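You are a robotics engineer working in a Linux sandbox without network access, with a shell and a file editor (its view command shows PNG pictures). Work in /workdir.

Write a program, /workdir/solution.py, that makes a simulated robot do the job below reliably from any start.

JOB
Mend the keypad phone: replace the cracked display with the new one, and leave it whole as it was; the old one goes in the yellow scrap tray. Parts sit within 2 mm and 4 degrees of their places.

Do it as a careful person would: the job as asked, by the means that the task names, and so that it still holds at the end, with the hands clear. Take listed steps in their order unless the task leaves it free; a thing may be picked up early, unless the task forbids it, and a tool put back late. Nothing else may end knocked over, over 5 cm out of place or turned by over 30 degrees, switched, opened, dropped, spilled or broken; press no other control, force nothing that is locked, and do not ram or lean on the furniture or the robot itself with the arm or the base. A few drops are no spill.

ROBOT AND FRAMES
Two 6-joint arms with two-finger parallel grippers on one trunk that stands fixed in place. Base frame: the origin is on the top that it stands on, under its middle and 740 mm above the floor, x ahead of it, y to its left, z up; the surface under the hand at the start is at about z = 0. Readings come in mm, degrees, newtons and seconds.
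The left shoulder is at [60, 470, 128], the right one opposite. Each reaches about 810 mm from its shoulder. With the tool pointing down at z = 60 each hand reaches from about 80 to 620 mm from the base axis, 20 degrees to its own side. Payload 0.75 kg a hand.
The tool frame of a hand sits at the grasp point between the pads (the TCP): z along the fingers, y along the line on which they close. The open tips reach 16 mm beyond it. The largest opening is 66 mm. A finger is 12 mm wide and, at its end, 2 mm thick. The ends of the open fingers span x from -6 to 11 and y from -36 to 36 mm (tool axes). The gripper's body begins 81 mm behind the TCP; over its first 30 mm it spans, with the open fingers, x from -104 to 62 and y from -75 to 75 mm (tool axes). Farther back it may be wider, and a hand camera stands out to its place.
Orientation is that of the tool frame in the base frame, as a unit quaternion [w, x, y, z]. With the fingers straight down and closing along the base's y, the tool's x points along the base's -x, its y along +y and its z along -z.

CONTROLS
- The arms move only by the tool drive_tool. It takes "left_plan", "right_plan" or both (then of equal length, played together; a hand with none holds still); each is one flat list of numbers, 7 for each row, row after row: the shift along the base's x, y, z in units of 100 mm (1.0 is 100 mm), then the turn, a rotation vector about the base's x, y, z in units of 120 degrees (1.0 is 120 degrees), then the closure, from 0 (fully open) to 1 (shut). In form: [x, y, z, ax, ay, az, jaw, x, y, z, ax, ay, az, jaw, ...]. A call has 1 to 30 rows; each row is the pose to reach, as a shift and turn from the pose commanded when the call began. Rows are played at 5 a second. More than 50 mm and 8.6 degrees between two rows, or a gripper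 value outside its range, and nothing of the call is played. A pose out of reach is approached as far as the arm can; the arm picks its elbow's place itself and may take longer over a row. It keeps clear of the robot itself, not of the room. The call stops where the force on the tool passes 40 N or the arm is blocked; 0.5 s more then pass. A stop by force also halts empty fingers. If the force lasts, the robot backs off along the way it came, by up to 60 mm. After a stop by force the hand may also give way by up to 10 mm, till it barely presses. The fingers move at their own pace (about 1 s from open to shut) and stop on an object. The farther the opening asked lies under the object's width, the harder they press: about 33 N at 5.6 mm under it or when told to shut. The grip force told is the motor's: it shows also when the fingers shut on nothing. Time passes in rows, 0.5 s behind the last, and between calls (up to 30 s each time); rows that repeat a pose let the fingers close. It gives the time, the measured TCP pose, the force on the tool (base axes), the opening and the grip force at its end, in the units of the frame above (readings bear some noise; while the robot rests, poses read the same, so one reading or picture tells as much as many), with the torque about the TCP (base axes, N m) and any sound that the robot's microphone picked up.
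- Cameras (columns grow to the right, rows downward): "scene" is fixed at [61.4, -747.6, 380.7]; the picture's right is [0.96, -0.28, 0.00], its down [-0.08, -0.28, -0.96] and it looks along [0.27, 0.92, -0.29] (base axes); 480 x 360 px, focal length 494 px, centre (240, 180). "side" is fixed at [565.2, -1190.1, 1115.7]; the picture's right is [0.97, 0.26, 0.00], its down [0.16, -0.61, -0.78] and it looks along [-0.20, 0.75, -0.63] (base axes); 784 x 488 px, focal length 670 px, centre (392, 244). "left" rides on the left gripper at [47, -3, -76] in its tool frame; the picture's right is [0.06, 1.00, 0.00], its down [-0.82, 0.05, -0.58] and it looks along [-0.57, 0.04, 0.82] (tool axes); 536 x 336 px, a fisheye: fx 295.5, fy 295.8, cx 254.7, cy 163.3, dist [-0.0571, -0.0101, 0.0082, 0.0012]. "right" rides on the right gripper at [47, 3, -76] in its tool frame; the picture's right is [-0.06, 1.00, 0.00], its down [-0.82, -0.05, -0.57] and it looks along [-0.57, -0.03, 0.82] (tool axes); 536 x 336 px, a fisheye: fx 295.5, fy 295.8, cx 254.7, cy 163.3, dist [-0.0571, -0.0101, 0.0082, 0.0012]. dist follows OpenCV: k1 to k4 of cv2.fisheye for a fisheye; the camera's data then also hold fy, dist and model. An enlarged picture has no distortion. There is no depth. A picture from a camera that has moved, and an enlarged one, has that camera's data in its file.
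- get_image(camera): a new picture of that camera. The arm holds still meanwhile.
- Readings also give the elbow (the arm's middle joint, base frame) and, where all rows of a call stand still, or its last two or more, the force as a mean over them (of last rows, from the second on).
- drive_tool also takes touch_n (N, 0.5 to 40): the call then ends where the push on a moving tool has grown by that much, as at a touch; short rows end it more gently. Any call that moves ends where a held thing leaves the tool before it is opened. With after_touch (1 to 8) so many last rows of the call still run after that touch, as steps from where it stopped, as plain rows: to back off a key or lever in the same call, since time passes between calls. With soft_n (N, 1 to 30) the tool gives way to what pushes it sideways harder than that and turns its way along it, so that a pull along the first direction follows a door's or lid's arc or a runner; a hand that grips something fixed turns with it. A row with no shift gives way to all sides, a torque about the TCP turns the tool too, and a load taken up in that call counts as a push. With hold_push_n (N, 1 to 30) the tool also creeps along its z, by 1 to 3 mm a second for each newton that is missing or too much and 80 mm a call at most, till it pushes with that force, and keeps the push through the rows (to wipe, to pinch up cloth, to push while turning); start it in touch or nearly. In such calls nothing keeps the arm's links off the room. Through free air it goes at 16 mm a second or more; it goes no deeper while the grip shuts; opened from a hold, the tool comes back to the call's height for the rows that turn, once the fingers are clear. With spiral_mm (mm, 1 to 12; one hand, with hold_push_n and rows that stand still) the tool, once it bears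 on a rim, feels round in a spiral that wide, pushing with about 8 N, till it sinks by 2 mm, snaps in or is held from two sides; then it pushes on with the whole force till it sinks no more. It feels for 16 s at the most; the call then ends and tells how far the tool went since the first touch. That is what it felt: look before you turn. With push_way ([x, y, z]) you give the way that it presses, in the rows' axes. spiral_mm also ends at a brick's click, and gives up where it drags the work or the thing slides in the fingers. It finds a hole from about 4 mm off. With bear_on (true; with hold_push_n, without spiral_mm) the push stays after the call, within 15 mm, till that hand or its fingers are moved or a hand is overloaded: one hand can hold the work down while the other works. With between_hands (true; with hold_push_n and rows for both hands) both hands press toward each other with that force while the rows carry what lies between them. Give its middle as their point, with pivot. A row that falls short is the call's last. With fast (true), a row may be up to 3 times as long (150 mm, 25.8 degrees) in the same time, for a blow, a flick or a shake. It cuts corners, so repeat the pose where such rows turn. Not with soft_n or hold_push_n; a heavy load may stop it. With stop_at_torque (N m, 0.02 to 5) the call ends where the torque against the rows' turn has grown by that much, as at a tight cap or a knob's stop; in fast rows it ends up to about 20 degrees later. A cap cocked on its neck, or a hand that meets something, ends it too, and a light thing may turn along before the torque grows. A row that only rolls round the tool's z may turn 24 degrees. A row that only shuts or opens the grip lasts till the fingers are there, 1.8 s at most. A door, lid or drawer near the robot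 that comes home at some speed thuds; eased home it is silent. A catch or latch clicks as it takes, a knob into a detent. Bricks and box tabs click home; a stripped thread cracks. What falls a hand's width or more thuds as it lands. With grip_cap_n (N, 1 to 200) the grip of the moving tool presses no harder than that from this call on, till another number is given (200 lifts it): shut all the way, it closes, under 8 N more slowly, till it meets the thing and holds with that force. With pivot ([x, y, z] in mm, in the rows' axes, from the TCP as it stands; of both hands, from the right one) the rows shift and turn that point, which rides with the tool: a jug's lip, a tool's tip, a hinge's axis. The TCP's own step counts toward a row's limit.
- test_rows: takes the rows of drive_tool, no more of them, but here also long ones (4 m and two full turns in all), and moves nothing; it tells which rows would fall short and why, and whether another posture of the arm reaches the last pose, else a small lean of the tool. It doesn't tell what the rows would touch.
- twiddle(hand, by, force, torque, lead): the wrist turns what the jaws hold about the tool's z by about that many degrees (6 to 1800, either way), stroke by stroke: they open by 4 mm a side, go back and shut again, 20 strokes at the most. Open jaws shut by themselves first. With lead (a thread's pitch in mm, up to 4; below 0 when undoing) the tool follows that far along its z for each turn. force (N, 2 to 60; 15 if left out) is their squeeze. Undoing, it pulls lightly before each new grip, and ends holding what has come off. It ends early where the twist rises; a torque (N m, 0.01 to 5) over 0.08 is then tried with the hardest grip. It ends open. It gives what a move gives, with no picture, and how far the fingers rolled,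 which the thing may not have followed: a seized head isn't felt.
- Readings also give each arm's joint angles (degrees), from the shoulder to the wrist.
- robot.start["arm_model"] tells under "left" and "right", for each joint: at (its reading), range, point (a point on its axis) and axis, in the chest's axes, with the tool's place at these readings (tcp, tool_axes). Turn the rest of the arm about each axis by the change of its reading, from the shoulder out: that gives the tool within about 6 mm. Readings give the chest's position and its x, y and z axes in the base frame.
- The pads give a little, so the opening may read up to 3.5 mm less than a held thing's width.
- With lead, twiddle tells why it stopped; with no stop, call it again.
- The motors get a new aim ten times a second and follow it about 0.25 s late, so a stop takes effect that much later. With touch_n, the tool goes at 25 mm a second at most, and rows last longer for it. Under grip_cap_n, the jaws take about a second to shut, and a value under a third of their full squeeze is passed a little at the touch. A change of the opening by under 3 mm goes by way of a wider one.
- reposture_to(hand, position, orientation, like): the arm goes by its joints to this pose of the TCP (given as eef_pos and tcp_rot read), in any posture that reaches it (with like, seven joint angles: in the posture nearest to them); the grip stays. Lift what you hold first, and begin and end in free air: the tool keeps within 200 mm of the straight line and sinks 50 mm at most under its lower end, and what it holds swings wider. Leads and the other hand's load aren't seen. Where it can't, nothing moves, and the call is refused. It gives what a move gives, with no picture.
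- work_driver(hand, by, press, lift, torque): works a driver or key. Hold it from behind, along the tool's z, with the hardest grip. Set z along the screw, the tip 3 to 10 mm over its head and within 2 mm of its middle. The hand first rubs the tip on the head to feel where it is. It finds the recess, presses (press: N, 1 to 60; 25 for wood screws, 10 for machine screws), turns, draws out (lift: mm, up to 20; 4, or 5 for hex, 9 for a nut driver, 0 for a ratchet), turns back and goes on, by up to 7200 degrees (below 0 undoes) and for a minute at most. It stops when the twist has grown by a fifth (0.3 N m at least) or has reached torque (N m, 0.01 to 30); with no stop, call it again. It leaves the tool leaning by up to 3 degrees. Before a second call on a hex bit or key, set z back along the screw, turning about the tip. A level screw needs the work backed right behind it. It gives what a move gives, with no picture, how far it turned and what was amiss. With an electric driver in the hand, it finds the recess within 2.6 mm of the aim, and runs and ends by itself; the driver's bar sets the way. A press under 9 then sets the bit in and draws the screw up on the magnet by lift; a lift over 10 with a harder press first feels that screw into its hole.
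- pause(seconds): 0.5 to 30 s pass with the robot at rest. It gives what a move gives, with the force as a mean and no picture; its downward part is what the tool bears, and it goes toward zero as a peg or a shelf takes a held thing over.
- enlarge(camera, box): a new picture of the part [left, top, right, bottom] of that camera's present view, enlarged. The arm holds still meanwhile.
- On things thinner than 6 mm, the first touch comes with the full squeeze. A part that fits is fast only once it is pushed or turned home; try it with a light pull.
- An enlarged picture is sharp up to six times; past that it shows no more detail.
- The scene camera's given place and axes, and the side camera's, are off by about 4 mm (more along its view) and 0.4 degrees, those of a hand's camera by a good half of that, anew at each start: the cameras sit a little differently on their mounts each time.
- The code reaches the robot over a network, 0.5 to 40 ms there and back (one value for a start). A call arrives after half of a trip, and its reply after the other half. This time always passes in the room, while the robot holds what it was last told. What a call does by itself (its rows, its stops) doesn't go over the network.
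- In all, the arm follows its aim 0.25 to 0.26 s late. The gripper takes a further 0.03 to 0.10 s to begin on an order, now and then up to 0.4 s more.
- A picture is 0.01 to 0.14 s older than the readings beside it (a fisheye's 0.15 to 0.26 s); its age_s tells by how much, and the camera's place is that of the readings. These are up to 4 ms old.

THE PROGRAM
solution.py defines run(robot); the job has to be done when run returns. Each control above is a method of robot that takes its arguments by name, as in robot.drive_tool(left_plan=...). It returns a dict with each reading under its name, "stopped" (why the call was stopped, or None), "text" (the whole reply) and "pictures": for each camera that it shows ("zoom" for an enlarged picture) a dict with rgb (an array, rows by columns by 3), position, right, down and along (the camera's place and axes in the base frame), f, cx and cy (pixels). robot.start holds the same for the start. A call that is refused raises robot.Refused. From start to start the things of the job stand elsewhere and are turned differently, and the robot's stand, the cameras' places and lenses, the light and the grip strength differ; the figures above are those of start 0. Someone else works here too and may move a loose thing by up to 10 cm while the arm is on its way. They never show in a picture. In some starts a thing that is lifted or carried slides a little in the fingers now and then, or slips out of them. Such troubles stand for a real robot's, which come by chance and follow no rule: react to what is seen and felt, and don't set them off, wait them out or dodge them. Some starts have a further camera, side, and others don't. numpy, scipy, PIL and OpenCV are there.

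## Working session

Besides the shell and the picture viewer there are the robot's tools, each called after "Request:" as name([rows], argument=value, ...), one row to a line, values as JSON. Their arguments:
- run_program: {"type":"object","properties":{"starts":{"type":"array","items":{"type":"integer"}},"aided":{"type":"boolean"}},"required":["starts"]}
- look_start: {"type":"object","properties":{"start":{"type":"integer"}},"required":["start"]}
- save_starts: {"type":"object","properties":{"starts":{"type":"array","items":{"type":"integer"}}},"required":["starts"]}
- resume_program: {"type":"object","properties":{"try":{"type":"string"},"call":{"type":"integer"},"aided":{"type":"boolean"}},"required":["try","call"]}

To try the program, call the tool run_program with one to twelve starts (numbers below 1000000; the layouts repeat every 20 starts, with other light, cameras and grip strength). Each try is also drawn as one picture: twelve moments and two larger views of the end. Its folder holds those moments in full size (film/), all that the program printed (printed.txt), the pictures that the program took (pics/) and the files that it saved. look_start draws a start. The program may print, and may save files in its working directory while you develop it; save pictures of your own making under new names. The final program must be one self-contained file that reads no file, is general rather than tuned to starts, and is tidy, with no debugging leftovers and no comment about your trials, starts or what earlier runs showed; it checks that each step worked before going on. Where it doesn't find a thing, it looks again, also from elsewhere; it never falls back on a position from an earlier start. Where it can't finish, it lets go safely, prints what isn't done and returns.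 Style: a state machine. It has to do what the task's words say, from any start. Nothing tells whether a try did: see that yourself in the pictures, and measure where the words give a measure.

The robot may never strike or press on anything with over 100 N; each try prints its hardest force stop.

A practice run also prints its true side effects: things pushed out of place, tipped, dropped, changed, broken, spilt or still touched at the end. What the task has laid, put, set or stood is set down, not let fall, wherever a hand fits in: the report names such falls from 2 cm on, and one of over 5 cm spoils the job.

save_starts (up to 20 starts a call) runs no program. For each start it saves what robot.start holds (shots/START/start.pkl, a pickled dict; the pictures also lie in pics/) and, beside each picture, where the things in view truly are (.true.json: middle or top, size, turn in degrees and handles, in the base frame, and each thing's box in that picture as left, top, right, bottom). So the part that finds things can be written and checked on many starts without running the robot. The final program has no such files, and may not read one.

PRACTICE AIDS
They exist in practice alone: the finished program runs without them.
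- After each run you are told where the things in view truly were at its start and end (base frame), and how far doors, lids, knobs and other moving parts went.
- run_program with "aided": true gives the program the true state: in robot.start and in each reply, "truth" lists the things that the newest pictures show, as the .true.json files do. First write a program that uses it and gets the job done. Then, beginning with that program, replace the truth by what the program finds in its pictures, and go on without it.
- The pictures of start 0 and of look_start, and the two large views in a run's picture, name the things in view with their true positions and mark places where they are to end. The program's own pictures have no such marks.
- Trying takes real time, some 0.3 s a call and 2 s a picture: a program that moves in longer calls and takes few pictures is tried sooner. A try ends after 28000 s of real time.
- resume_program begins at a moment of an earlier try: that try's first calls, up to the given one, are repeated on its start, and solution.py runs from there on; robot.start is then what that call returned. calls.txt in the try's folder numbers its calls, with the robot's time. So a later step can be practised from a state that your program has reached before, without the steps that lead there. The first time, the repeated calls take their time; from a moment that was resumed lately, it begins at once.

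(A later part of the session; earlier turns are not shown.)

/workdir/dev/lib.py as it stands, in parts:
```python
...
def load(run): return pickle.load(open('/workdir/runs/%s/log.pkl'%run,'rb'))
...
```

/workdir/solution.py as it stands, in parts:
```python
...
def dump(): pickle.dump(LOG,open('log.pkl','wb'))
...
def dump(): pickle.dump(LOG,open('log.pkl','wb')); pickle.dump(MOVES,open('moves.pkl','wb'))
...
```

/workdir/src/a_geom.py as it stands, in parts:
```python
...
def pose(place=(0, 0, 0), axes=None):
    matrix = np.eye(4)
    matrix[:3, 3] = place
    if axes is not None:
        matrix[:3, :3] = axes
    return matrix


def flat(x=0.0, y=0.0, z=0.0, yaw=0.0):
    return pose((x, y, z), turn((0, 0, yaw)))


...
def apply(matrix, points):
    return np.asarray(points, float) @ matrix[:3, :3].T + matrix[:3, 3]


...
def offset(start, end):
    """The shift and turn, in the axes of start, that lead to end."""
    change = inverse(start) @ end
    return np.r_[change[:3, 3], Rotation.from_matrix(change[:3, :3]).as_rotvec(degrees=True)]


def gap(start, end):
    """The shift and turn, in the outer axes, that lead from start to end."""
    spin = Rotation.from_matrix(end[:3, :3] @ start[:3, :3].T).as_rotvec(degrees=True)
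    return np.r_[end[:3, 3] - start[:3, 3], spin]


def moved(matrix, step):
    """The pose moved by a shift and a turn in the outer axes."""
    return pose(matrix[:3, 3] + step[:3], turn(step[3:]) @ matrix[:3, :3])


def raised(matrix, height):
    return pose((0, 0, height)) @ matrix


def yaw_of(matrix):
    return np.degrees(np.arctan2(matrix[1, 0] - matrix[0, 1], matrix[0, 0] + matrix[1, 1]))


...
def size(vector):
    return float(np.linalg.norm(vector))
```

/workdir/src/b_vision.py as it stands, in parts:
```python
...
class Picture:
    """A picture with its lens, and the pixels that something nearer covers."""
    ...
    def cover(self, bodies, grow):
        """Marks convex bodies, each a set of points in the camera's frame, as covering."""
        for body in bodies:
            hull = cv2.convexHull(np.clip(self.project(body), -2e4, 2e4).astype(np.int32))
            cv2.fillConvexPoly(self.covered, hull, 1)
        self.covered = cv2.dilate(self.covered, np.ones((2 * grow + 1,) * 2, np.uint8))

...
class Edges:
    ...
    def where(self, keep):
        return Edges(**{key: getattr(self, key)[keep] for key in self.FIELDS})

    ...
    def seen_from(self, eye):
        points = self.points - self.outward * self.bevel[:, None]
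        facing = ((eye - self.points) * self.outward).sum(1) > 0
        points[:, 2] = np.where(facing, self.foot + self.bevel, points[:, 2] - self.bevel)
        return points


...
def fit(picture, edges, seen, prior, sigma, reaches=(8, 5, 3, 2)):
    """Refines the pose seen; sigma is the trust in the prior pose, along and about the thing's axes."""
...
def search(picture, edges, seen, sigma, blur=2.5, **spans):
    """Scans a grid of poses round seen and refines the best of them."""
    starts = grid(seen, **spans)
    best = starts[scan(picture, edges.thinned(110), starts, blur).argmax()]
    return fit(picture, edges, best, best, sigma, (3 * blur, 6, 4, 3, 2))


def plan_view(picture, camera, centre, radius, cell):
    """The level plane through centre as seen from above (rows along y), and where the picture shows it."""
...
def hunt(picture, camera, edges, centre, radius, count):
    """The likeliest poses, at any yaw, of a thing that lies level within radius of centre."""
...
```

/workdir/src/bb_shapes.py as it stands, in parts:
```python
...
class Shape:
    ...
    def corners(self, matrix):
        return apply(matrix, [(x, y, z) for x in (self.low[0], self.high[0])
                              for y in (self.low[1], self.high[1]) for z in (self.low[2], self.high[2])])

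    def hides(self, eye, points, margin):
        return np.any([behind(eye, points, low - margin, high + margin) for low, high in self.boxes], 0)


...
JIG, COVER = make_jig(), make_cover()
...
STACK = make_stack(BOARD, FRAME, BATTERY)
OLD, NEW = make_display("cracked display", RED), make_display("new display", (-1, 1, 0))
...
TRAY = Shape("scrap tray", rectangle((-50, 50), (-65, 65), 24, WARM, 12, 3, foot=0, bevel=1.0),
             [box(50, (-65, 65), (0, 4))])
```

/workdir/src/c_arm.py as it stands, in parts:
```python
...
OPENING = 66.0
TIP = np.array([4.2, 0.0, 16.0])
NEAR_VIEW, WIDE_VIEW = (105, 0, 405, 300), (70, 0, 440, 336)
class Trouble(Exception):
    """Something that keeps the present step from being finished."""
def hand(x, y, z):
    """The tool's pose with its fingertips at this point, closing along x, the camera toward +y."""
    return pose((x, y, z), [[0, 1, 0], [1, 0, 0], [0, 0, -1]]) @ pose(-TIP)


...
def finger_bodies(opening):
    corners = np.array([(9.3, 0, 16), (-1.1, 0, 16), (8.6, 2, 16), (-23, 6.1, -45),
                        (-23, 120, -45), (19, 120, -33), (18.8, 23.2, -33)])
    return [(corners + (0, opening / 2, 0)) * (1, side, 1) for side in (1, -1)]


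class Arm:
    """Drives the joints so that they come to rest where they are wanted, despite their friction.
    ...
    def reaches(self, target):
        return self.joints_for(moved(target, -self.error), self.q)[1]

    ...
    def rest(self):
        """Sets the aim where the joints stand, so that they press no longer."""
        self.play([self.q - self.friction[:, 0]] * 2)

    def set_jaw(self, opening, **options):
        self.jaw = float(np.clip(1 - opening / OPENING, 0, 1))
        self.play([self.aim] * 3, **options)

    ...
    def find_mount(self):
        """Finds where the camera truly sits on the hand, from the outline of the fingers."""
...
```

View /workdir/v/a.png

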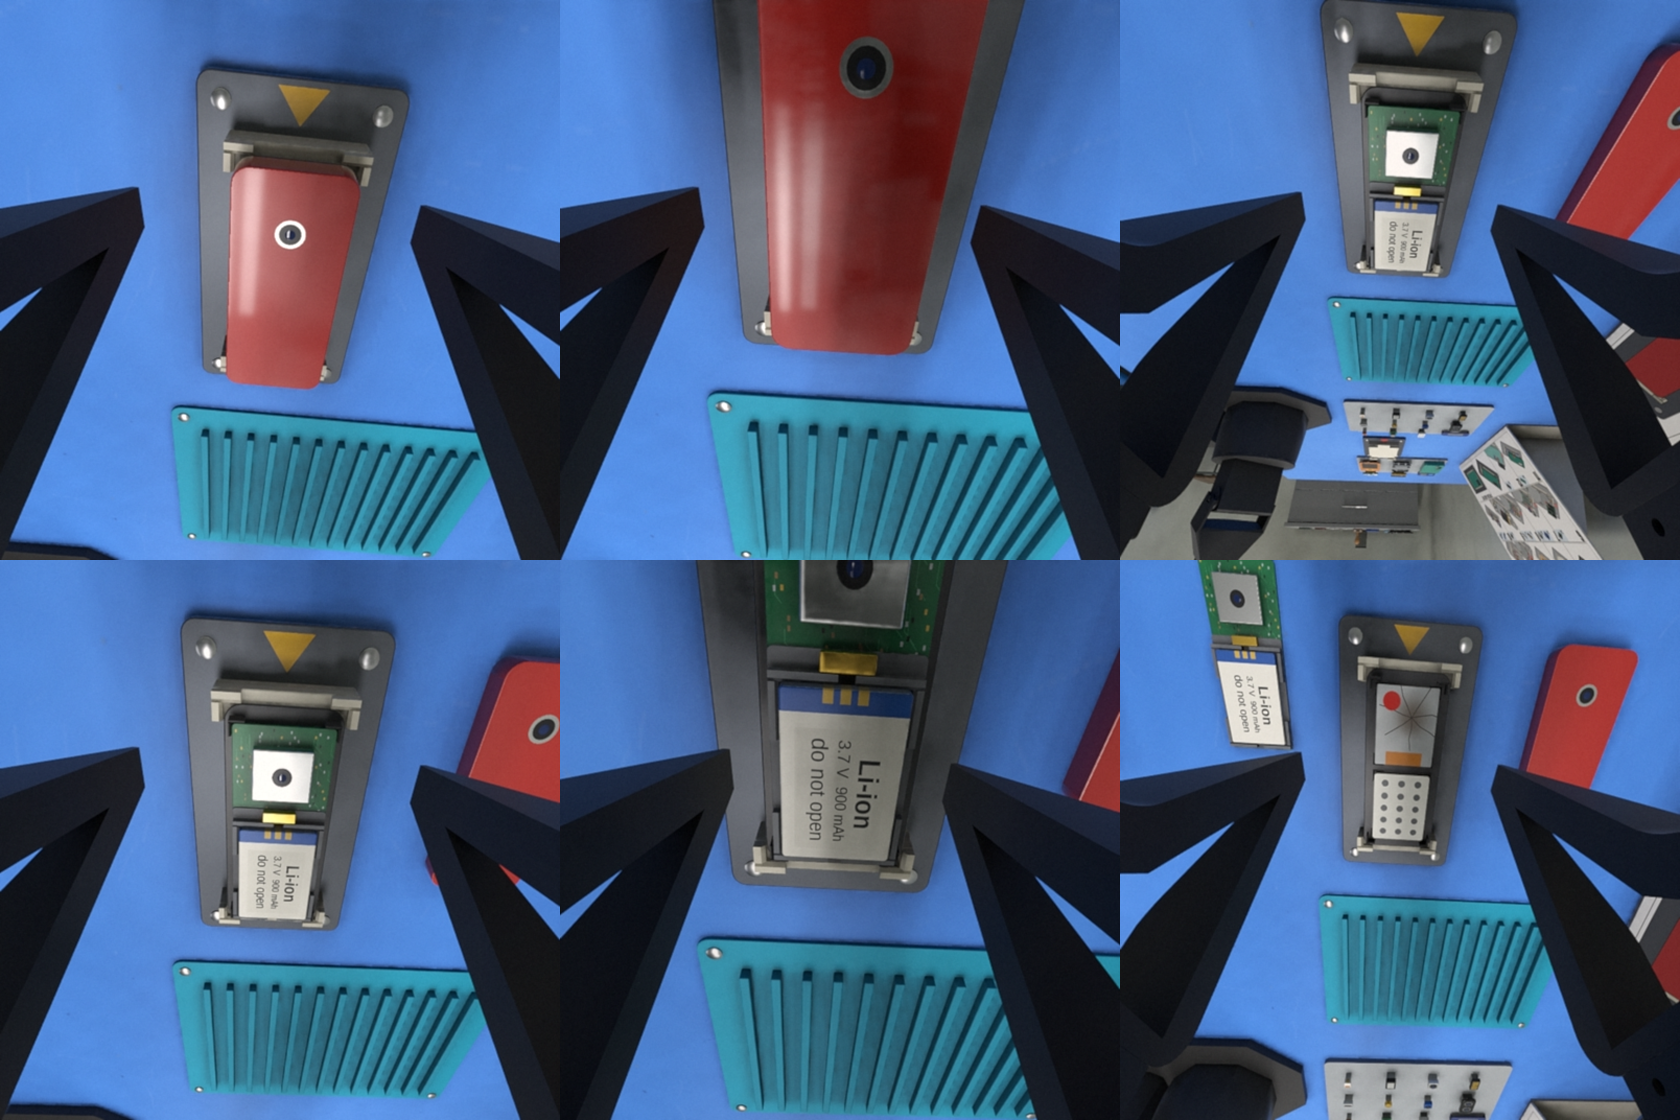

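```bash
cd /workdir && cat > src/d_job.py <<'EOF'
# ---------------------------------------------------------------------------
# What is known of the bench
# ---------------------------------------------------------------------------

LOOKOUTS = [(280, 200, 220), (300, 420, 240), (200, 310, 190), (380, 310, 190), (200, 120, 170), (350, 130, 170)]


def tip_of(tool):
    return apply(tool, TIP)


def misfit(shape, place, goal):
    """How far the corners of a thing lie beside and above those of its goal, at the most."""
    miss = shape.corners(inverse(goal) @ place) - shape.corners(np.eye(4))
    return float(np.abs(miss[::2, :2]).max()), float(miss[::2, 2].max())


class Bench:
    """Keeps the poses of the things, and measures them and the hand with the hand's camera."""

    def __init__(self, arm):
        self.arm = arm
        self.places = {}
        self.held, self.in_hand = None, None

    def seat_of(self, part):
        return self.places[JIG] @ part.seat

    def visible(self, shape, place):
        """The edges of a thing at this place that no other thing hides."""
        eye = self.arm.camera[:3, 3]
        points = apply(place, shape.edges.seen_from(apply(inverse(place), eye))) + (0, 0, 0.5)
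        hidden = np.zeros(len(points), bool)
        for other, back in ((other, inverse(at)) for other, at in self.places.items()):
            if other is JIG or (other is not shape and (shape is JIG or other is self.held)):
                hidden |= other.hides(apply(back, eye), apply(back, points), np.array((0.6, 0.6, 0)))
        return shape.edges.where(~hidden) if (~hidden).sum() > 20 else shape.edges

    def measure(self, picture, shape, place, sigma, blur=2.5, **spans):
        """The fit of a thing near this place, with the pose that it gives; spans widen the search."""
        seen, edges = inverse(self.arm.camera) @ place, self.visible(shape, place)
        if spans:
            result = search(picture, edges, seen, sigma, blur, **spans)
        else:
            result = fit(picture, edges, seen, seen, sigma)
        return result, self.arm.camera @ result.seen

    def look(self, view=NEAR_VIEW):
        """Takes a picture, and from it corrects the poses of the held part and of the hand."""
        arm, picture = self.arm, self.arm.photo(view)
        if self.held:
            result, place = self.measure(picture, self.held, arm.tool @ self.in_hand, (0.5, 3, 2, 3, 0.7, 0.7))
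            if result.share < 0.7:
                result, place = self.measure(picture, self.held, arm.tool @ self.in_hand, (0.5, 3, 3, 4, 1, 1),
                                             y=(12, 0.75), z=(8, 1), rx=(24, 3))
            if result.share > 0.55:
                self.in_hand = inverse(arm.tool) @ place
            self.places[self.held] = arm.tool @ self.in_hand
        if JIG in self.places and size((arm.tool - self.places[JIG])[:2, 3]) < 170:
            jig = self.places[JIG]
            result, _ = self.measure(picture, JIG, jig, (2, 2, 2, 0.7, 0.7, 0.7))
            if result.share < 0.7:
                result, _ = self.measure(picture, JIG, jig, (3, 3, 3, 1, 1, 1), 3.5, x=(14, 1), y=(14, 1), rz=(3, 1))
            if result.share > 0.6 and result.found > 40:
                arm.error = gap(arm.read, jig @ inverse(result.seen) @ inverse(arm.mount))
                if self.held:
                    self.places[self.held] = arm.tool @ self.in_hand
        return picture

    def confirm(self, picture, shape):
        """Finds a thing again near its last place; tells whether it is there."""
        result, place = self.measure(picture, shape, self.places[shape], (4, 4, 3, 1.5, 1.5, 3))
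        if result.share < 0.8:
            wide = self.measure(picture, shape, self.places[shape], (4, 4, 5, 3, 3, 3), 3.0,
                                x=(16, 1), y=(16, 1), z=(4, 4), rz=(10, 2.5))
            result, place = max((result, place), wide, key=lambda pair: pair[0].found)
        if result.share > 0.65 and result.found > 30:
            self.places[shape] = place
            return True
        return False

    def spot(self, picture, shape):
        """Looks for a thing anywhere on the table in this picture; tells whether it was found."""
        camera = self.arm.camera
        centre = camera[:3, 3] + camera[:3, 2] * 0.85 * camera[2, 3] / -camera[2, 2]
        centre[2] = 0 if shape in (JIG, TRAY) else 10
        guesses = hunt(picture, camera, shape.edges, centre, 0.6 * camera[2, 3], 5)
        results = [self.measure(picture, shape, guess, (8, 8, 12, 2.5, 2.5, 4), 2.0,
                                x=(4, 1), y=(4, 1), z=(12, 4), rz=(4, 2)) for guess in guesses]
        result, place = max(results, key=lambda pair: pair[0].found)
        if result.share > 0.65 and result.found > 0.35 * len(shape.edges.points):
            self.places[shape] = flat(*place[:3, 3], yaw_of(place))
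            return True
        return False

    def free_place(self, picture, part):
        """A place beside the jig where the table is bare and the hand can lay this part."""
        jig, camera = self.places[JIG], self.arm.camera
        points, view, shown = plan_view(picture, camera, jig[:3, 3] * (1, 1, 0), 210, 3.0)
        hue = cv2.GaussianBlur(view, (0, 0), 0.8)
        hue = hue / (hue.sum(-1, keepdims=True) + 1)
        local = apply(inverse(jig), points)
        table = np.median(hue[shown & (np.abs(local[..., :2]).max(-1) < 130)], axis=0)
        taken = shown & (np.linalg.norm(hue - table, axis=-1) > 0.1)
        for shape, place in self.places.items():
            inside = apply(inverse(place), points)[..., :2]
            taken |= np.all((inside > shape.low[:2] - 4) & (inside < shape.high[:2] + 4), axis=-1)
        offers = []
        for x in (84, -84, 150, -150):
            for y in range(-20, 101, 20):
                place = jig @ flat(x, y)
                grasp = place @ hand(0, *part.grip)
                under = np.all(np.abs(local[..., :2] - (x, y)) < part.high[:2] + (13, 10), axis=-1)
                if place[0, 3] > 125 and self.arm.reaches(raised(moved(grasp, (8, -15, 0, 0, 0, 0)), 60)):
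                    cost = (abs(x) + abs(y - 20) + 4 * max(160 - place[0, 3], 0)
                            + 100 * (1 - shown[under].mean()) + 20000 * taken[under].mean())
                    offers.append((cost, len(offers), place))
        if not offers or min(offers)[0] > 1000:
            raise Trouble("there is no free place for the " + part.name)
        return min(offers)[2]


# ---------------------------------------------------------------------------
# The job: a state machine that carries one part after another to its goal
# ---------------------------------------------------------------------------

ASIDE, SCRAP, HOME = "be laid aside", "be put in the scrap tray", "be fitted"
CLEAR_HEIGHT = 58.0


class Job:
    """Each state is a method that returns the next state."""

    def __init__(self, robot):
        self.robot, self.arm = robot, Arm(robot, "left")
        self.bench = Bench(self.arm)
        self.places = self.bench.places
        self.steps = [(COVER, ASIDE), (STACK, ASIDE), (OLD, SCRAP), (NEW, HOME), (STACK, HOME), (COVER, HOME)]
        self.goal, self.setbacks = None, 0

    def run(self):
        state = self.make_room
        while state:
            try:
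                state = state()
            except (Trouble, self.robot.Refused) as trouble:
                print("Setback:", trouble)
                self.setbacks += 1
                state = self.give_up if state in (self.recover, self.make_room) or self.setbacks > 5 else self.recover

    @property
    def part(self):
        return self.steps[0][0]

    @property
    def purpose(self):
        return self.steps[0][1]

    # Moves

    def move(self, target, **options):
        done = self.arm.go(target, **options)
        if self.bench.held and not self.grips(self.bench.held):
            lost, self.bench.held = self.bench.held, None
            raise Trouble("the %s left the fingers" % lost.name)
        if not done:
            raise Trouble("the arm was stopped: %s" % self.arm.stopped)

    def grips(self, part):
        return -3.6 < self.arm.opening - part.width < 1.0

    def travel(self, target, height=CLEAR_HEIGHT, pace=25.0):
        """Goes up, across with the fingertips no lower than this, and down to the target."""
        here = self.arm.tool
        if size((target - here)[:2, 3]) > 5:
            if tip_of(here)[2] < height - 3:
                self.move(raised(here, height - tip_of(here)[2]), pace=8, free=False)
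            if tip_of(target)[2] < height - 3:
                self.move(raised(target, height - tip_of(target)[2]), pace=pace)
        self.move(target, pace=pace)

    def carry(self, goal, height):
        """Carries the held part low over the phone's inside, to this height above its goal."""
        part, in_hand = self.bench.held, self.bench.in_hand
        target = raised(goal, height) @ inverse(in_hand)
        droop = tip_of(target)[2] - part.corners(raised(goal, height))[:, 2].min()
        self.travel(target, (41 if part is COVER else 37) + droop, 15)

    def view(self, shape):
        """Goes where the hand's camera has the thing in full view, and takes a picture."""
        place = self.places[shape]
        level = flat(*place[:3, 3], yaw_of(place))
        self.travel(level @ hand(0, shape.high[1] - 18, max(shape.high[2] + 32, CLEAR_HEIGHT - place[2, 3])))
        return self.bench.look()

    def seek(self, shape):
        """Looks for a thing from above: first where it last was, then from one lookout after another."""
        last = self.places.pop(shape, None)
        near = [] if last is None else [last[:3, 3] * (1, 1, 0) + (0, 100, 170)]
        for lookout in near + (LOOKOUTS if shape is JIG else LOOKOUTS[1:] + LOOKOUTS[:1]):
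            if self.arm.reaches(hand(*lookout)):
                self.travel(hand(*lookout), 100, 35)
                if self.bench.spot(self.bench.look(WIDE_VIEW), shape):
                    return
        raise Trouble("the %s was not found" % shape.name)

    def locate(self, shape):
        """Measures a thing from close by, seeking it first if it is not where it was."""
        for _ in range(5):
            if shape not in self.places:
                self.seek(shape)
            before = self.places[shape]
            if not self.bench.confirm(self.view(shape), shape):
                self.seek(shape)
            elif misfit(shape, self.places[shape], before)[0] < 8:
                return
        raise Trouble("the %s could not be measured" % shape.name)

    def release(self):
        part, self.bench.held = self.bench.held, None
        self.places[part] = self.arm.tool @ self.bench.in_hand
        self.arm.rest()
        self.arm.set_jaw(part.width + 9)
        self.move(raised(self.arm.tool, 25), pace=5, free=False)

    def is_fast(self):
        """Whether the last catch that was heard took, rather than let go."""
        return [sound for sound in self.arm.sounds if sound in ("pop", "snap")][-1:] != ["pop"]

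    # States

    def make_room(self):
        other = Arm(self.robot, "right")
        other.go(pose((250, -350, 250), other.read[:3, :3]), pace=35)
        return self.find_jig

    def find_jig(self):
        self.places.clear()
        self.arm.set_jaw(OPENING)
        for lookout in LOOKOUTS:
            self.travel(hand(*lookout), 100, 35)
            if self.arm.find_mount():
                break
        self.seek(JIG)
        self.places[COVER] = self.bench.seat_of(COVER)
        for _ in range(2):
            self.travel(self.places[JIG] @ hand(0, 62, 90))
            if not self.bench.confirm(self.arm.photo(), JIG):
                raise Trouble("the jig could not be measured")
            seen = inverse(self.arm.camera) @ self.places[JIG]
            self.places[JIG] = flat(*self.places[JIG][:2, 3], 0, yaw_of(self.places[JIG]))
            self.arm.error = gap(self.arm.read, self.places[JIG] @ inverse(seen) @ inverse(self.arm.mount))
            self.places[COVER] = self.bench.seat_of(COVER)
        self.places.update({part: self.bench.seat_of(part) for part in (STACK, OLD)})
        return self.find_goal

    def find_goal(self):
        if not self.steps:
            return self.withdraw
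        if self.purpose == ASIDE:
            self.arm.set_jaw(OPENING)
            self.travel(self.places[JIG] @ hand(0, 135, 190))
            self.goal = self.bench.free_place(self.bench.look((30, 0, 480, 336)), self.part)
        elif self.purpose == SCRAP:
            self.arm.set_jaw(OPENING)
            self.locate(TRAY)
            self.goal = flat(*self.places[TRAY][:2, 3], 4, yaw_of(self.places[JIG]))
        else:
            self.goal = self.bench.seat_of(self.part)
        return self.find_part

    def find_part(self):
        self.arm.set_jaw(OPENING)
        self.locate(self.part)
        return self.pick

    def pick(self):
        arm, bench, part = self.arm, self.bench, self.part
        arm.set_jaw(part.width + 9)
        self.travel(raised(self.places[part] @ hand(0, *part.grip), 15))
        if not bench.confirm(bench.look(), part):
            raise Trouble("the %s is no longer where it was" % part.name)
        place = self.places[part]
        grasp = place @ hand(0, *part.grip)
        on_shell = np.abs(apply(inverse(self.places[JIG]), place[:3, 3])[:2]).max() < 40
        floor = place[2, 3] if place[2, 3] < 7 else 22.0 if on_shell else 0.0
        to_floor = tip_of(grasp)[2] < floor + 1.5
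        if to_floor:
            grasp = raised(grasp, floor - tip_of(grasp)[2])
        for attempt in range(10):
            self.move(raised(grasp, -3.0 * to_floor), pace=4, free=not to_floor)
            miss = offset(grasp, arm.tool)
            if np.all(np.abs(miss[:3]) < np.array((2.0, 1.2, 2.0 if to_floor else 0.7)) + 0.1 * attempt):
                break
            self.move(raised(grasp, 12), pace=4, free=False)
        else:
            raise Trouble("the fingers did not get down beside the " + part.name)
        arm.set_jaw(0, grip_cap_n=25)
        if not self.grips(part):
            raise Trouble("the fingers did not close on the " + part.name)
        rough = inverse(arm.tool) @ place
        bench.held, bench.in_hand = part, pose(rough[:3, 3] * (1, 0, 1), inverse(hand(0, 0, 0))[:3, :3])
        self.move(raised(arm.tool, 20 if part is COVER else 14), pace=3, free=False)
        bench.look()
        return self.fit_in if self.purpose == HOME else self.lay

    def lay(self):
        self.carry(self.goal, 30)
        self.bench.look()
        target = self.goal @ inverse(self.bench.in_hand)
        self.move(raised(target, 10), pace=8)
        self.move(raised(target, -5), pace=3, free=False)
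        self.release()
        return self.check

    def fit_in(self):
        arm, bench, part = self.arm, self.bench, self.part
        hover = 18 if part is COVER else 9
        self.carry(self.goal, hover)
        for _ in range(8):
            bench.look()
            self.move(raised(self.goal, -3) @ inverse(bench.in_hand), pace=2, free=False)
            bench.look()
            beside, above = misfit(part, self.places[part], self.goal)
            if beside < 1.0 and above < 1.2:
                break
            self.move(raised(self.goal, hover) @ inverse(bench.in_hand), pace=3, free=False)
        else:
            raise Trouble("the %s did not go into its seat" % part.name)
        if part is not NEW:
            self.push()
        self.release()
        return self.check

    def push(self):
        """Pushes straight down, harder and harder, until a catch takes."""
        start, heard = self.arm.tool, len(self.arm.sounds)
        for depth in (6, 10, 15, 20):
            if "snap" in self.arm.sounds[heard:]:
                break
            self.move(raised(start, -depth), pace=3, free=False)

    def check(self):
        part = self.part
        self.arm.set_jaw(OPENING)
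        self.locate(part)
        beside, above = misfit(part, self.places[part], self.goal)
        if self.purpose == HOME and (beside > 1.2 or above > 1.3):
            raise Trouble("the %s does not lie in its seat" % part.name)
        self.steps.pop(0)
        self.setbacks = 0
        return self.find_goal

    def recover(self):
        if self.bench.held:
            self.put_down()
        self.arm.set_jaw(min(OPENING, self.part.width + 9) if tip_of(self.arm.tool)[2] < 45 else OPENING)
        self.arm.go(raised(self.arm.tool, max(CLEAR_HEIGHT - tip_of(self.arm.tool)[2], 5)), pace=5, free=False)
        return self.find_goal if JIG in self.places else self.find_jig

    def put_down(self):
        """Lowers the held part onto whatever is under it, and lets go."""
        lowest = self.bench.held.corners(self.arm.tool @ self.bench.in_hand)[:, 2].min()
        self.arm.go(raised(self.arm.tool, -lowest - 4), pace=3, free=False, touch_n=8)
        self.release()

    def give_up(self):
        for part, purpose in self.steps:
            print("Not done: the %s is still to %s." % (part.name, purpose))
        try:
            if self.bench.held:
                self.put_down()
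            self.withdraw()
        except (Trouble, self.robot.Refused) as trouble:
            print("The hand could not be withdrawn:", trouble)

    def withdraw(self):
        self.arm.go(raised(self.arm.tool, max(150 - tip_of(self.arm.tool)[2], 5)), free=False)


def run(robot):
    Job(robot).run()
EOF
cat > dev/dbg.py <<'EOF'


# ======== development hooks ========
import pickle, time, traceback
np.set_printoptions(precision=2, suppress=True, linewidth=200)
LOG=[]; DEV=dict(reply=None,truth=None,job=None,t=0)
def pack(p):
    return dict(rgb=p.rgb.astype(np.uint8),f=p.focal[0],cx=p.centre[0]+.5,cy=p.centre[1]+.5,position=p.camera[:3,3],right=p.camera[:3,0],down=p.camera[:3,1],along=p.camera[:3,2])
def rel(m):
    J=DEV['job'].places.get(JIG,np.eye(4)); return offset(J,m)
_take=Arm.take
def take(self,reply):
    _take(self,reply); DEV['t']=reply['time_s']
    x=[l for l in reply.get('text','').split('\n') if l and not l.startswith(('left_','right_','time_s','chest','left joints','right joints'))]
    if x and reply is not self.robot.start: print('      >>',reply['time_s'],x)
Arm.take=take
_go=Arm.go
def go(self,*t,**o):
    r=_go(self,*t,**o)
    if self.side=='left' and VERBOSE:
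        J=DEV['job'].places.get(JIG,np.eye(4))
        print('    go %.1f'%DEV['t'],apply(inverse(J),tip_of(t[-1])),'miss',gap(t[-1],self.tool),'F',self.force,'w',self.opening)
    return r
Arm.go=go
_photo=Arm.photo
def photo(self,view=NEAR_VIEW,fingers=True):
    p=_photo(self,view,fingers); job=DEV['job']
    LOG.append(dict(pic=pack(p),mount=self.mount,w=self.opening,read=self.read,error=self.error.copy(),t=DEV['t'],state=DEV.get('state'),fits=[],truth=DEV['truth'],
        places={k.name:v.copy() for k,v in job.places.items()},held=job.bench.held and job.bench.held.name,in_hand=job.bench.in_hand))
    return p
Arm.photo=photo
_measure=Bench.measure
def measure(self,picture,shape,place,sigma,*a,**k):
    t=time.process_time(); r,p=_measure(self,picture,shape,place,sigma,*a,**k)
    LOG[-1]['fits'].append(dict(name=shape.name,seen=r.seen,prior=inverse(self.arm.camera)@place,edges=vars(self.visible(shape,place)),found=r.found,share=r.share))
    if VERBOSE: print('      #%d %s%s n%d s%.2f'%(len(LOG)-1,shape.name[:9],'*' if k else '',r.found,r.share),'at',rel(p),'sp',r.spread,'%.1fs'%(time.process_time()-t))
    return r,p
Bench.measure=measure
def show_truth():
    T=DEV['truth']
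    if T:
        c=DEV['centre']; print('      T:','; '.join('%s %s y%g t%s'%(t['name'],[int(v) for v in np.array(t['centre'])-c],t['yaw']+90,t.get('tilt')) for t in T if t['name'] in ('cracked display','new display','battery cover','block battery','circuit board','battery frame','scrap tray')))
def wrap_state(name):
    f=getattr(Job,name)
    def g(self,*a):
        DEV['state']=name
        print('%s %s t=%.0f'%(name.upper(),self.steps[0][0].name if self.steps else '',DEV['t']),'err',self.arm.error)
        try: return f(self,*a)
        finally:
            if name in ('check','pick','find_part'): show_truth()
    setattr(Job,name,g)
for _n in STATES: wrap_state(_n)
class Spy:
    def __init__(self,robot): self._r=robot
    def __getattr__(self,k): return getattr(self._r,k)
    def enlarge(self,**k):
        r=self._r.enlarge(**k); DEV['truth']=r.get('truth'); return r
def run(robot):
    c=[t['centre'] for t in robot.start.get('truth',[]) if t['name']=='front shell']
    DEV['centre']=np.array([c[0][0],c[0][1],0]) if c else np.zeros(3)
    job=DEV['job']=Job(Spy(robot))
    try: job.run()
    except Exception: print(traceback.format_exc())
    finally:
        for e in LOG: e['pic']['rgb']=cv2.imencode('.png',e['pic']['rgb'])[1]
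        pickle.dump(LOG,open('log.pkl','wb'))
    print('END t=%.0f steps left %d, pictures %d'%(DEV['t'],len(job.steps),len(LOG)))
EOF
cat > build.sh <<'EOF'
#!/bin/bash
cd /workdir
cat src/a_geom.py src/b_vision.py src/bb_shapes.py src/c_arm.py src/d_job.py > solution.py
if [ "$1" != final ]; then
  echo "VERBOSE=True; STATES='make_room find_jig find_goal find_part pick lay fit_in push check recover give_up withdraw'.split()" >> solution.py
  cat dev/dbg.py >> solution.py
fi
python -c "import ast;ast.parse(open('solution.py').read())" && wc -l solution.py
EOF
chmod +x build.sh && ./build.sh && python - <<'EOF'
exec(open('/workdir/dev/lib.py').read())
import time
# offline test of hunt on old logged pictures
L=load('014_start0')
for i in (0,4,8):
    e=L[i]; p=Picture(e['pic']); cam=e['J']@inverse(e['seen'])
    p.cover([apply(inverse(e['mount']),b) for b in finger_bodies(e['w'])],3)
    c=cam[:3,3]+cam[:3,2]*.85*cam[2,3]/-cam[2,2]
    for sh,z in ((JIG,0),(COVER,10),(STACK,10),(OLD,10)):
        c[2]=z; t=time.time(); g=hunt(p,cam,sh.edges,c,.6*cam[2,3],3)
        print(i,sh.name,'%.2fs'%(time.time()-t),[offset(e['J'],x)[[0,1,5]].round() for x in g])
EOF
```

```text
1079 solution.py
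0 jig 0.88s [array([-1., -2.,  0.]), array([  1.,   5., 180.]), array([  1., -10.,   0.])]
0 battery cover 0.48s [array([  1., -10.,   0.]), array([-1., -2.,  0.]), array([ -1., -17.,   0.])]
0 board with frame and battery 0.88s [array([-14.,  35.,   8.]), array([-22.,  34.,  -4.]), array([-14., -28., 172.])]
0 cracked display 0.43s [array([-16.,  68., -92.]), array([  8.,  31., -84.]), array([ -8.,  65., -80.])]
4 jig 1.00s [array([-0.,  4.,  0.]), array([-2., -4.,  0.]), array([-8.,  5., -4.])]
4 battery cover 0.64s [array([103.,  22.,  -4.]), array([ 96.,  20., -12.]), array([111.,  20.,   8.])]
4 board with frame and battery 1.24s [array([-89.,  52.,   0.]), array([-81.,  53.,  16.]), array([ -3.,  17., 180.])]
4 cracked display 0.60s [array([-0., 26.,  0.]), array([-90.,  34.,   4.]), array([ -0., -28.,   0.])]
8 jig 1.09s [array([-0.,  4.,  0.]), array([ 1., -3.,  0.]), array([-0., 13.,  0.])]
8 battery cover 0.61s [array([105.,  19.,   4.]), array([97., 21., -8.]), array([103.,  27.,   4.])]
8 board with frame and battery 1.08s [array([  -0.,   -0., -176.]), array([ 1., -9., -4.]), array([ -3.,  13., 180.])]
8 cracked display 0.52s [array([-0., 19.,  0.]), array([ -2., -38., 180.]), array([-90.,  34.,  -4.])]
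```

Request:
run_program(starts=[0], aided=true)

```text
start 0: the program ran to its end; ended at 679 s after 422 calls; force stops 0; side effects: none; picture: runs/019_start0/film.png
truly, at the start (base frame, mm): new display middle [233.0, 170.0, 14.0], turned -90.0 degrees; front shell middle [263.0, -20.0, 24.0], turned -90.0 degrees; battery cover middle [263.0, -20.0, 29.0], turned -90.0 degrees; yellow scrap tray top [368.0, 195.0, 4.0], turned 90.0 degrees; scrap tray middle [368.0, 195.0, 12.0], turned -90.0 degrees; leaflet middle [580.0, -48.0, 133.0], turned -86.0 degrees; wide camera middle [335.0, -435.0, 15.0], turned -90.0 degrees; loudspeaker middle [279.0, -435.0, 15.0], turned -90.0 degrees; card reader middle [391.0, -435.0, 15.0], turned -90.0 degrees; headphone socket middle [223.0, -435.0, 16.0], turned -90.0 degrees; zoom camera middle [335.0, -493.0, 15.0], turned -90.0 degrees; camera bezel middle [391.0, -493.0, 15.0], turned -90.0 degrees; vibration motor middle [279.0, -493.0, 15.0], turned -90.0 degrees; small parts board middle [316.0, -493.0, 7.0], turned -90.0 degrees
truly, at the end (base frame, mm): new display middle [233.0, 170.0, 14.0], turned -90.0 degrees; front shell middle [263.0, -20.0, 24.0], turned -90.0 degrees; battery cover middle [263.0, -20.0, 29.0], turned -90.0 degrees; yellow scrap tray top [365.0, 195.0, 4.0], turned 89.0 degrees; headphone socket middle [223.0, -435.0, 16.0], turned -90.0 degrees; loudspeaker middle [279.0, -435.0, 15.0], turned -90.0 degrees; scrap tray middle [365.0, 195.0, 12.0], turned -91.0 degrees; wide camera middle [335.0, -435.0, 15.0], turned -90.0 degrees; earpiece middle [223.0, -493.0, 15.0], turned -90.0 degrees; vibration motor middle [279.0, -493.0, 15.0], turned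 -90.0 degrees; zoom camera middle [335.0, -493.0, 15.0], turned -90.0 degrees; card reader middle [391.0, -435.0, 15.0], turned -90.0 degrees; small parts board middle [316.0, -493.0, 7.0], turned -90.0 degrees; selfie camera middle [223.0, -551.0, 15.0], turned -90.0 degrees; camera bezel middle [391.0, -493.0, 15.0], turned -90.0 degrees; port board middle [279.0, -551.0, 15.0], turned -90.0 degrees
0.05] sp [0.1  0.75 0.09 0.14 0.64 0.05] 0.0s
    go 651.7 [-0.09  0.17 20.68] miss [ 0.31 -0.74  6.85 -0.3  -0.12  0.01] F [-1.8  2.7  9. ] w 47.1
      #126 battery c n126 s1.00 at [-0.47 -0.76 26.    2.9  -0.21 -0.29] sp [0.03 0.04 0.05 0.06 0.19 0.04] 0.0s
      #126 jig n67 s1.00 at [-0.08  0.03  0.35  0.    0.04 -0.06] sp [0.05 0.32 0.07 0.12 0.23 0.04] 0.0s
    go 654.1 [-0.11 -0.1  41.49] miss [ 0.8   0.42 -1.08 -0.08  0.28 -0.22] F [ 1.7 -5.7 -0.7] w 47.1
      #127 battery c n125 s0.99 at [-0.24  0.22 38.97  0.07  0.27 -0.27] sp [0.03 0.04 0.05 0.06 0.19 0.04] 0.0s
      #127 jig n60 s1.00 at [ 0.11  0.22 -0.08  0.01 -0.06  0.02] sp [0.1  1.13 0.09 0.14 0.65 0.05] 0.0s
      >> 657.4 ['heard: snap']
    go 657.4 [-0.11 -0.07 20.54] miss [ 0.74  0.36  2.95 -0.    0.15 -0.19] F [-0.9  1.1  8.5] w 47.1
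      #128 battery c n126 s1.00 at [-0.3  -0.09 22.    0.02  0.18 -0.18] sp [0.03 0.04 0.05 0.06 0.19 0.04] 0.0s
      #128 jig n70 s1.00 at [-0.16 -0.11 -0.16 -0.01  0.14 -0.04] sp [0.04 0.35 0.07 0.11 0.19 0.04] 0.0s
PUSH battery cover t=657 err [ 1.46  0.3  -0.72  0.38  0.88  0.07]
    go 659.1 [-0.3  -0.09 17.64] miss [ 0.98  0.48  5.91 -0.05 -0.11  0.01] F [-1.2  2.8 12.6] w 47.1
    go 661.1 [-0.3  -0.09 13.64] miss [ 0.98  0.48  9.91 -0.29 -0.02  0.01] F [-0.3  5.8 13.8] w 47.1
    go 663.4 [-0.3  -0.09  8.64] miss [ 0.88  0.48 14.71 -0.54 -0.1   0.02] F [-3.   9.1 18.9] w 47.1
    go 666.1 [-0.3  -0.09  3.64] miss [ 0.88  0.48 19.61 -0.78 -0.17  0.02] F [-5.2 13.8 20.4] w 47.1
      >> 667.0 ['heard: pop']
    go 670.8 [ 0.39  0.9  48.72] miss [-1.3   0.   -0.7   0.    0.32 -0.02] F [ 0.5 -0.8 -1.7] w 57.1
CHECK battery cover t=671 err [ 1.46  0.3  -0.72  0.38  0.88  0.07]
    go 673.8 [-0.38  1.16 58.  ] miss [-0.9  -0.7  -0.38 -0.07  0.25  0.07] F [ 0.1 -0.4 -2.4] w 66.0
    go 676.1 [ 0.81 38.28 67.73] miss [1.   1.31 0.65 0.05 0.08 0.14] F [ 2.  -4.7  0. ] w 66.0
      #129 jig n207 s0.93 at [ 0.05  0.47  0.5   0.05 -0.18  0.05] sp [0.03 0.04 0.08 0.07 0.12 0.03] 0.0s
      #129 battery c n179 s0.99 at [-0.13 -0.01 21.82 -0.07  0.08 -0.01] sp [0.06 0.06 0.1  0.1  0.35 0.05] 0.0s
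      T: new display [-30, 190, 14] y0 t0; battery cover [0, 0, 29] y0 t0; scrap tray [102, 215, 12] y-1 t0
FIND_GOAL  t=676 err [ 1.7  -0.1  -1.25  0.33  1.06  0.02]
WITHDRAW  t=676 err [ 1.7  -0.1  -1.25  0.33  1.06  0.02]
    go 678.7 [  0.88  38.67 150.  ] miss [ 0.26  0.33  0.65 -0.29  0.17 -0.07] F [ 0.2 -0.3 -1.4] w 66.0
END t=679 steps left 0, pictures 130
```

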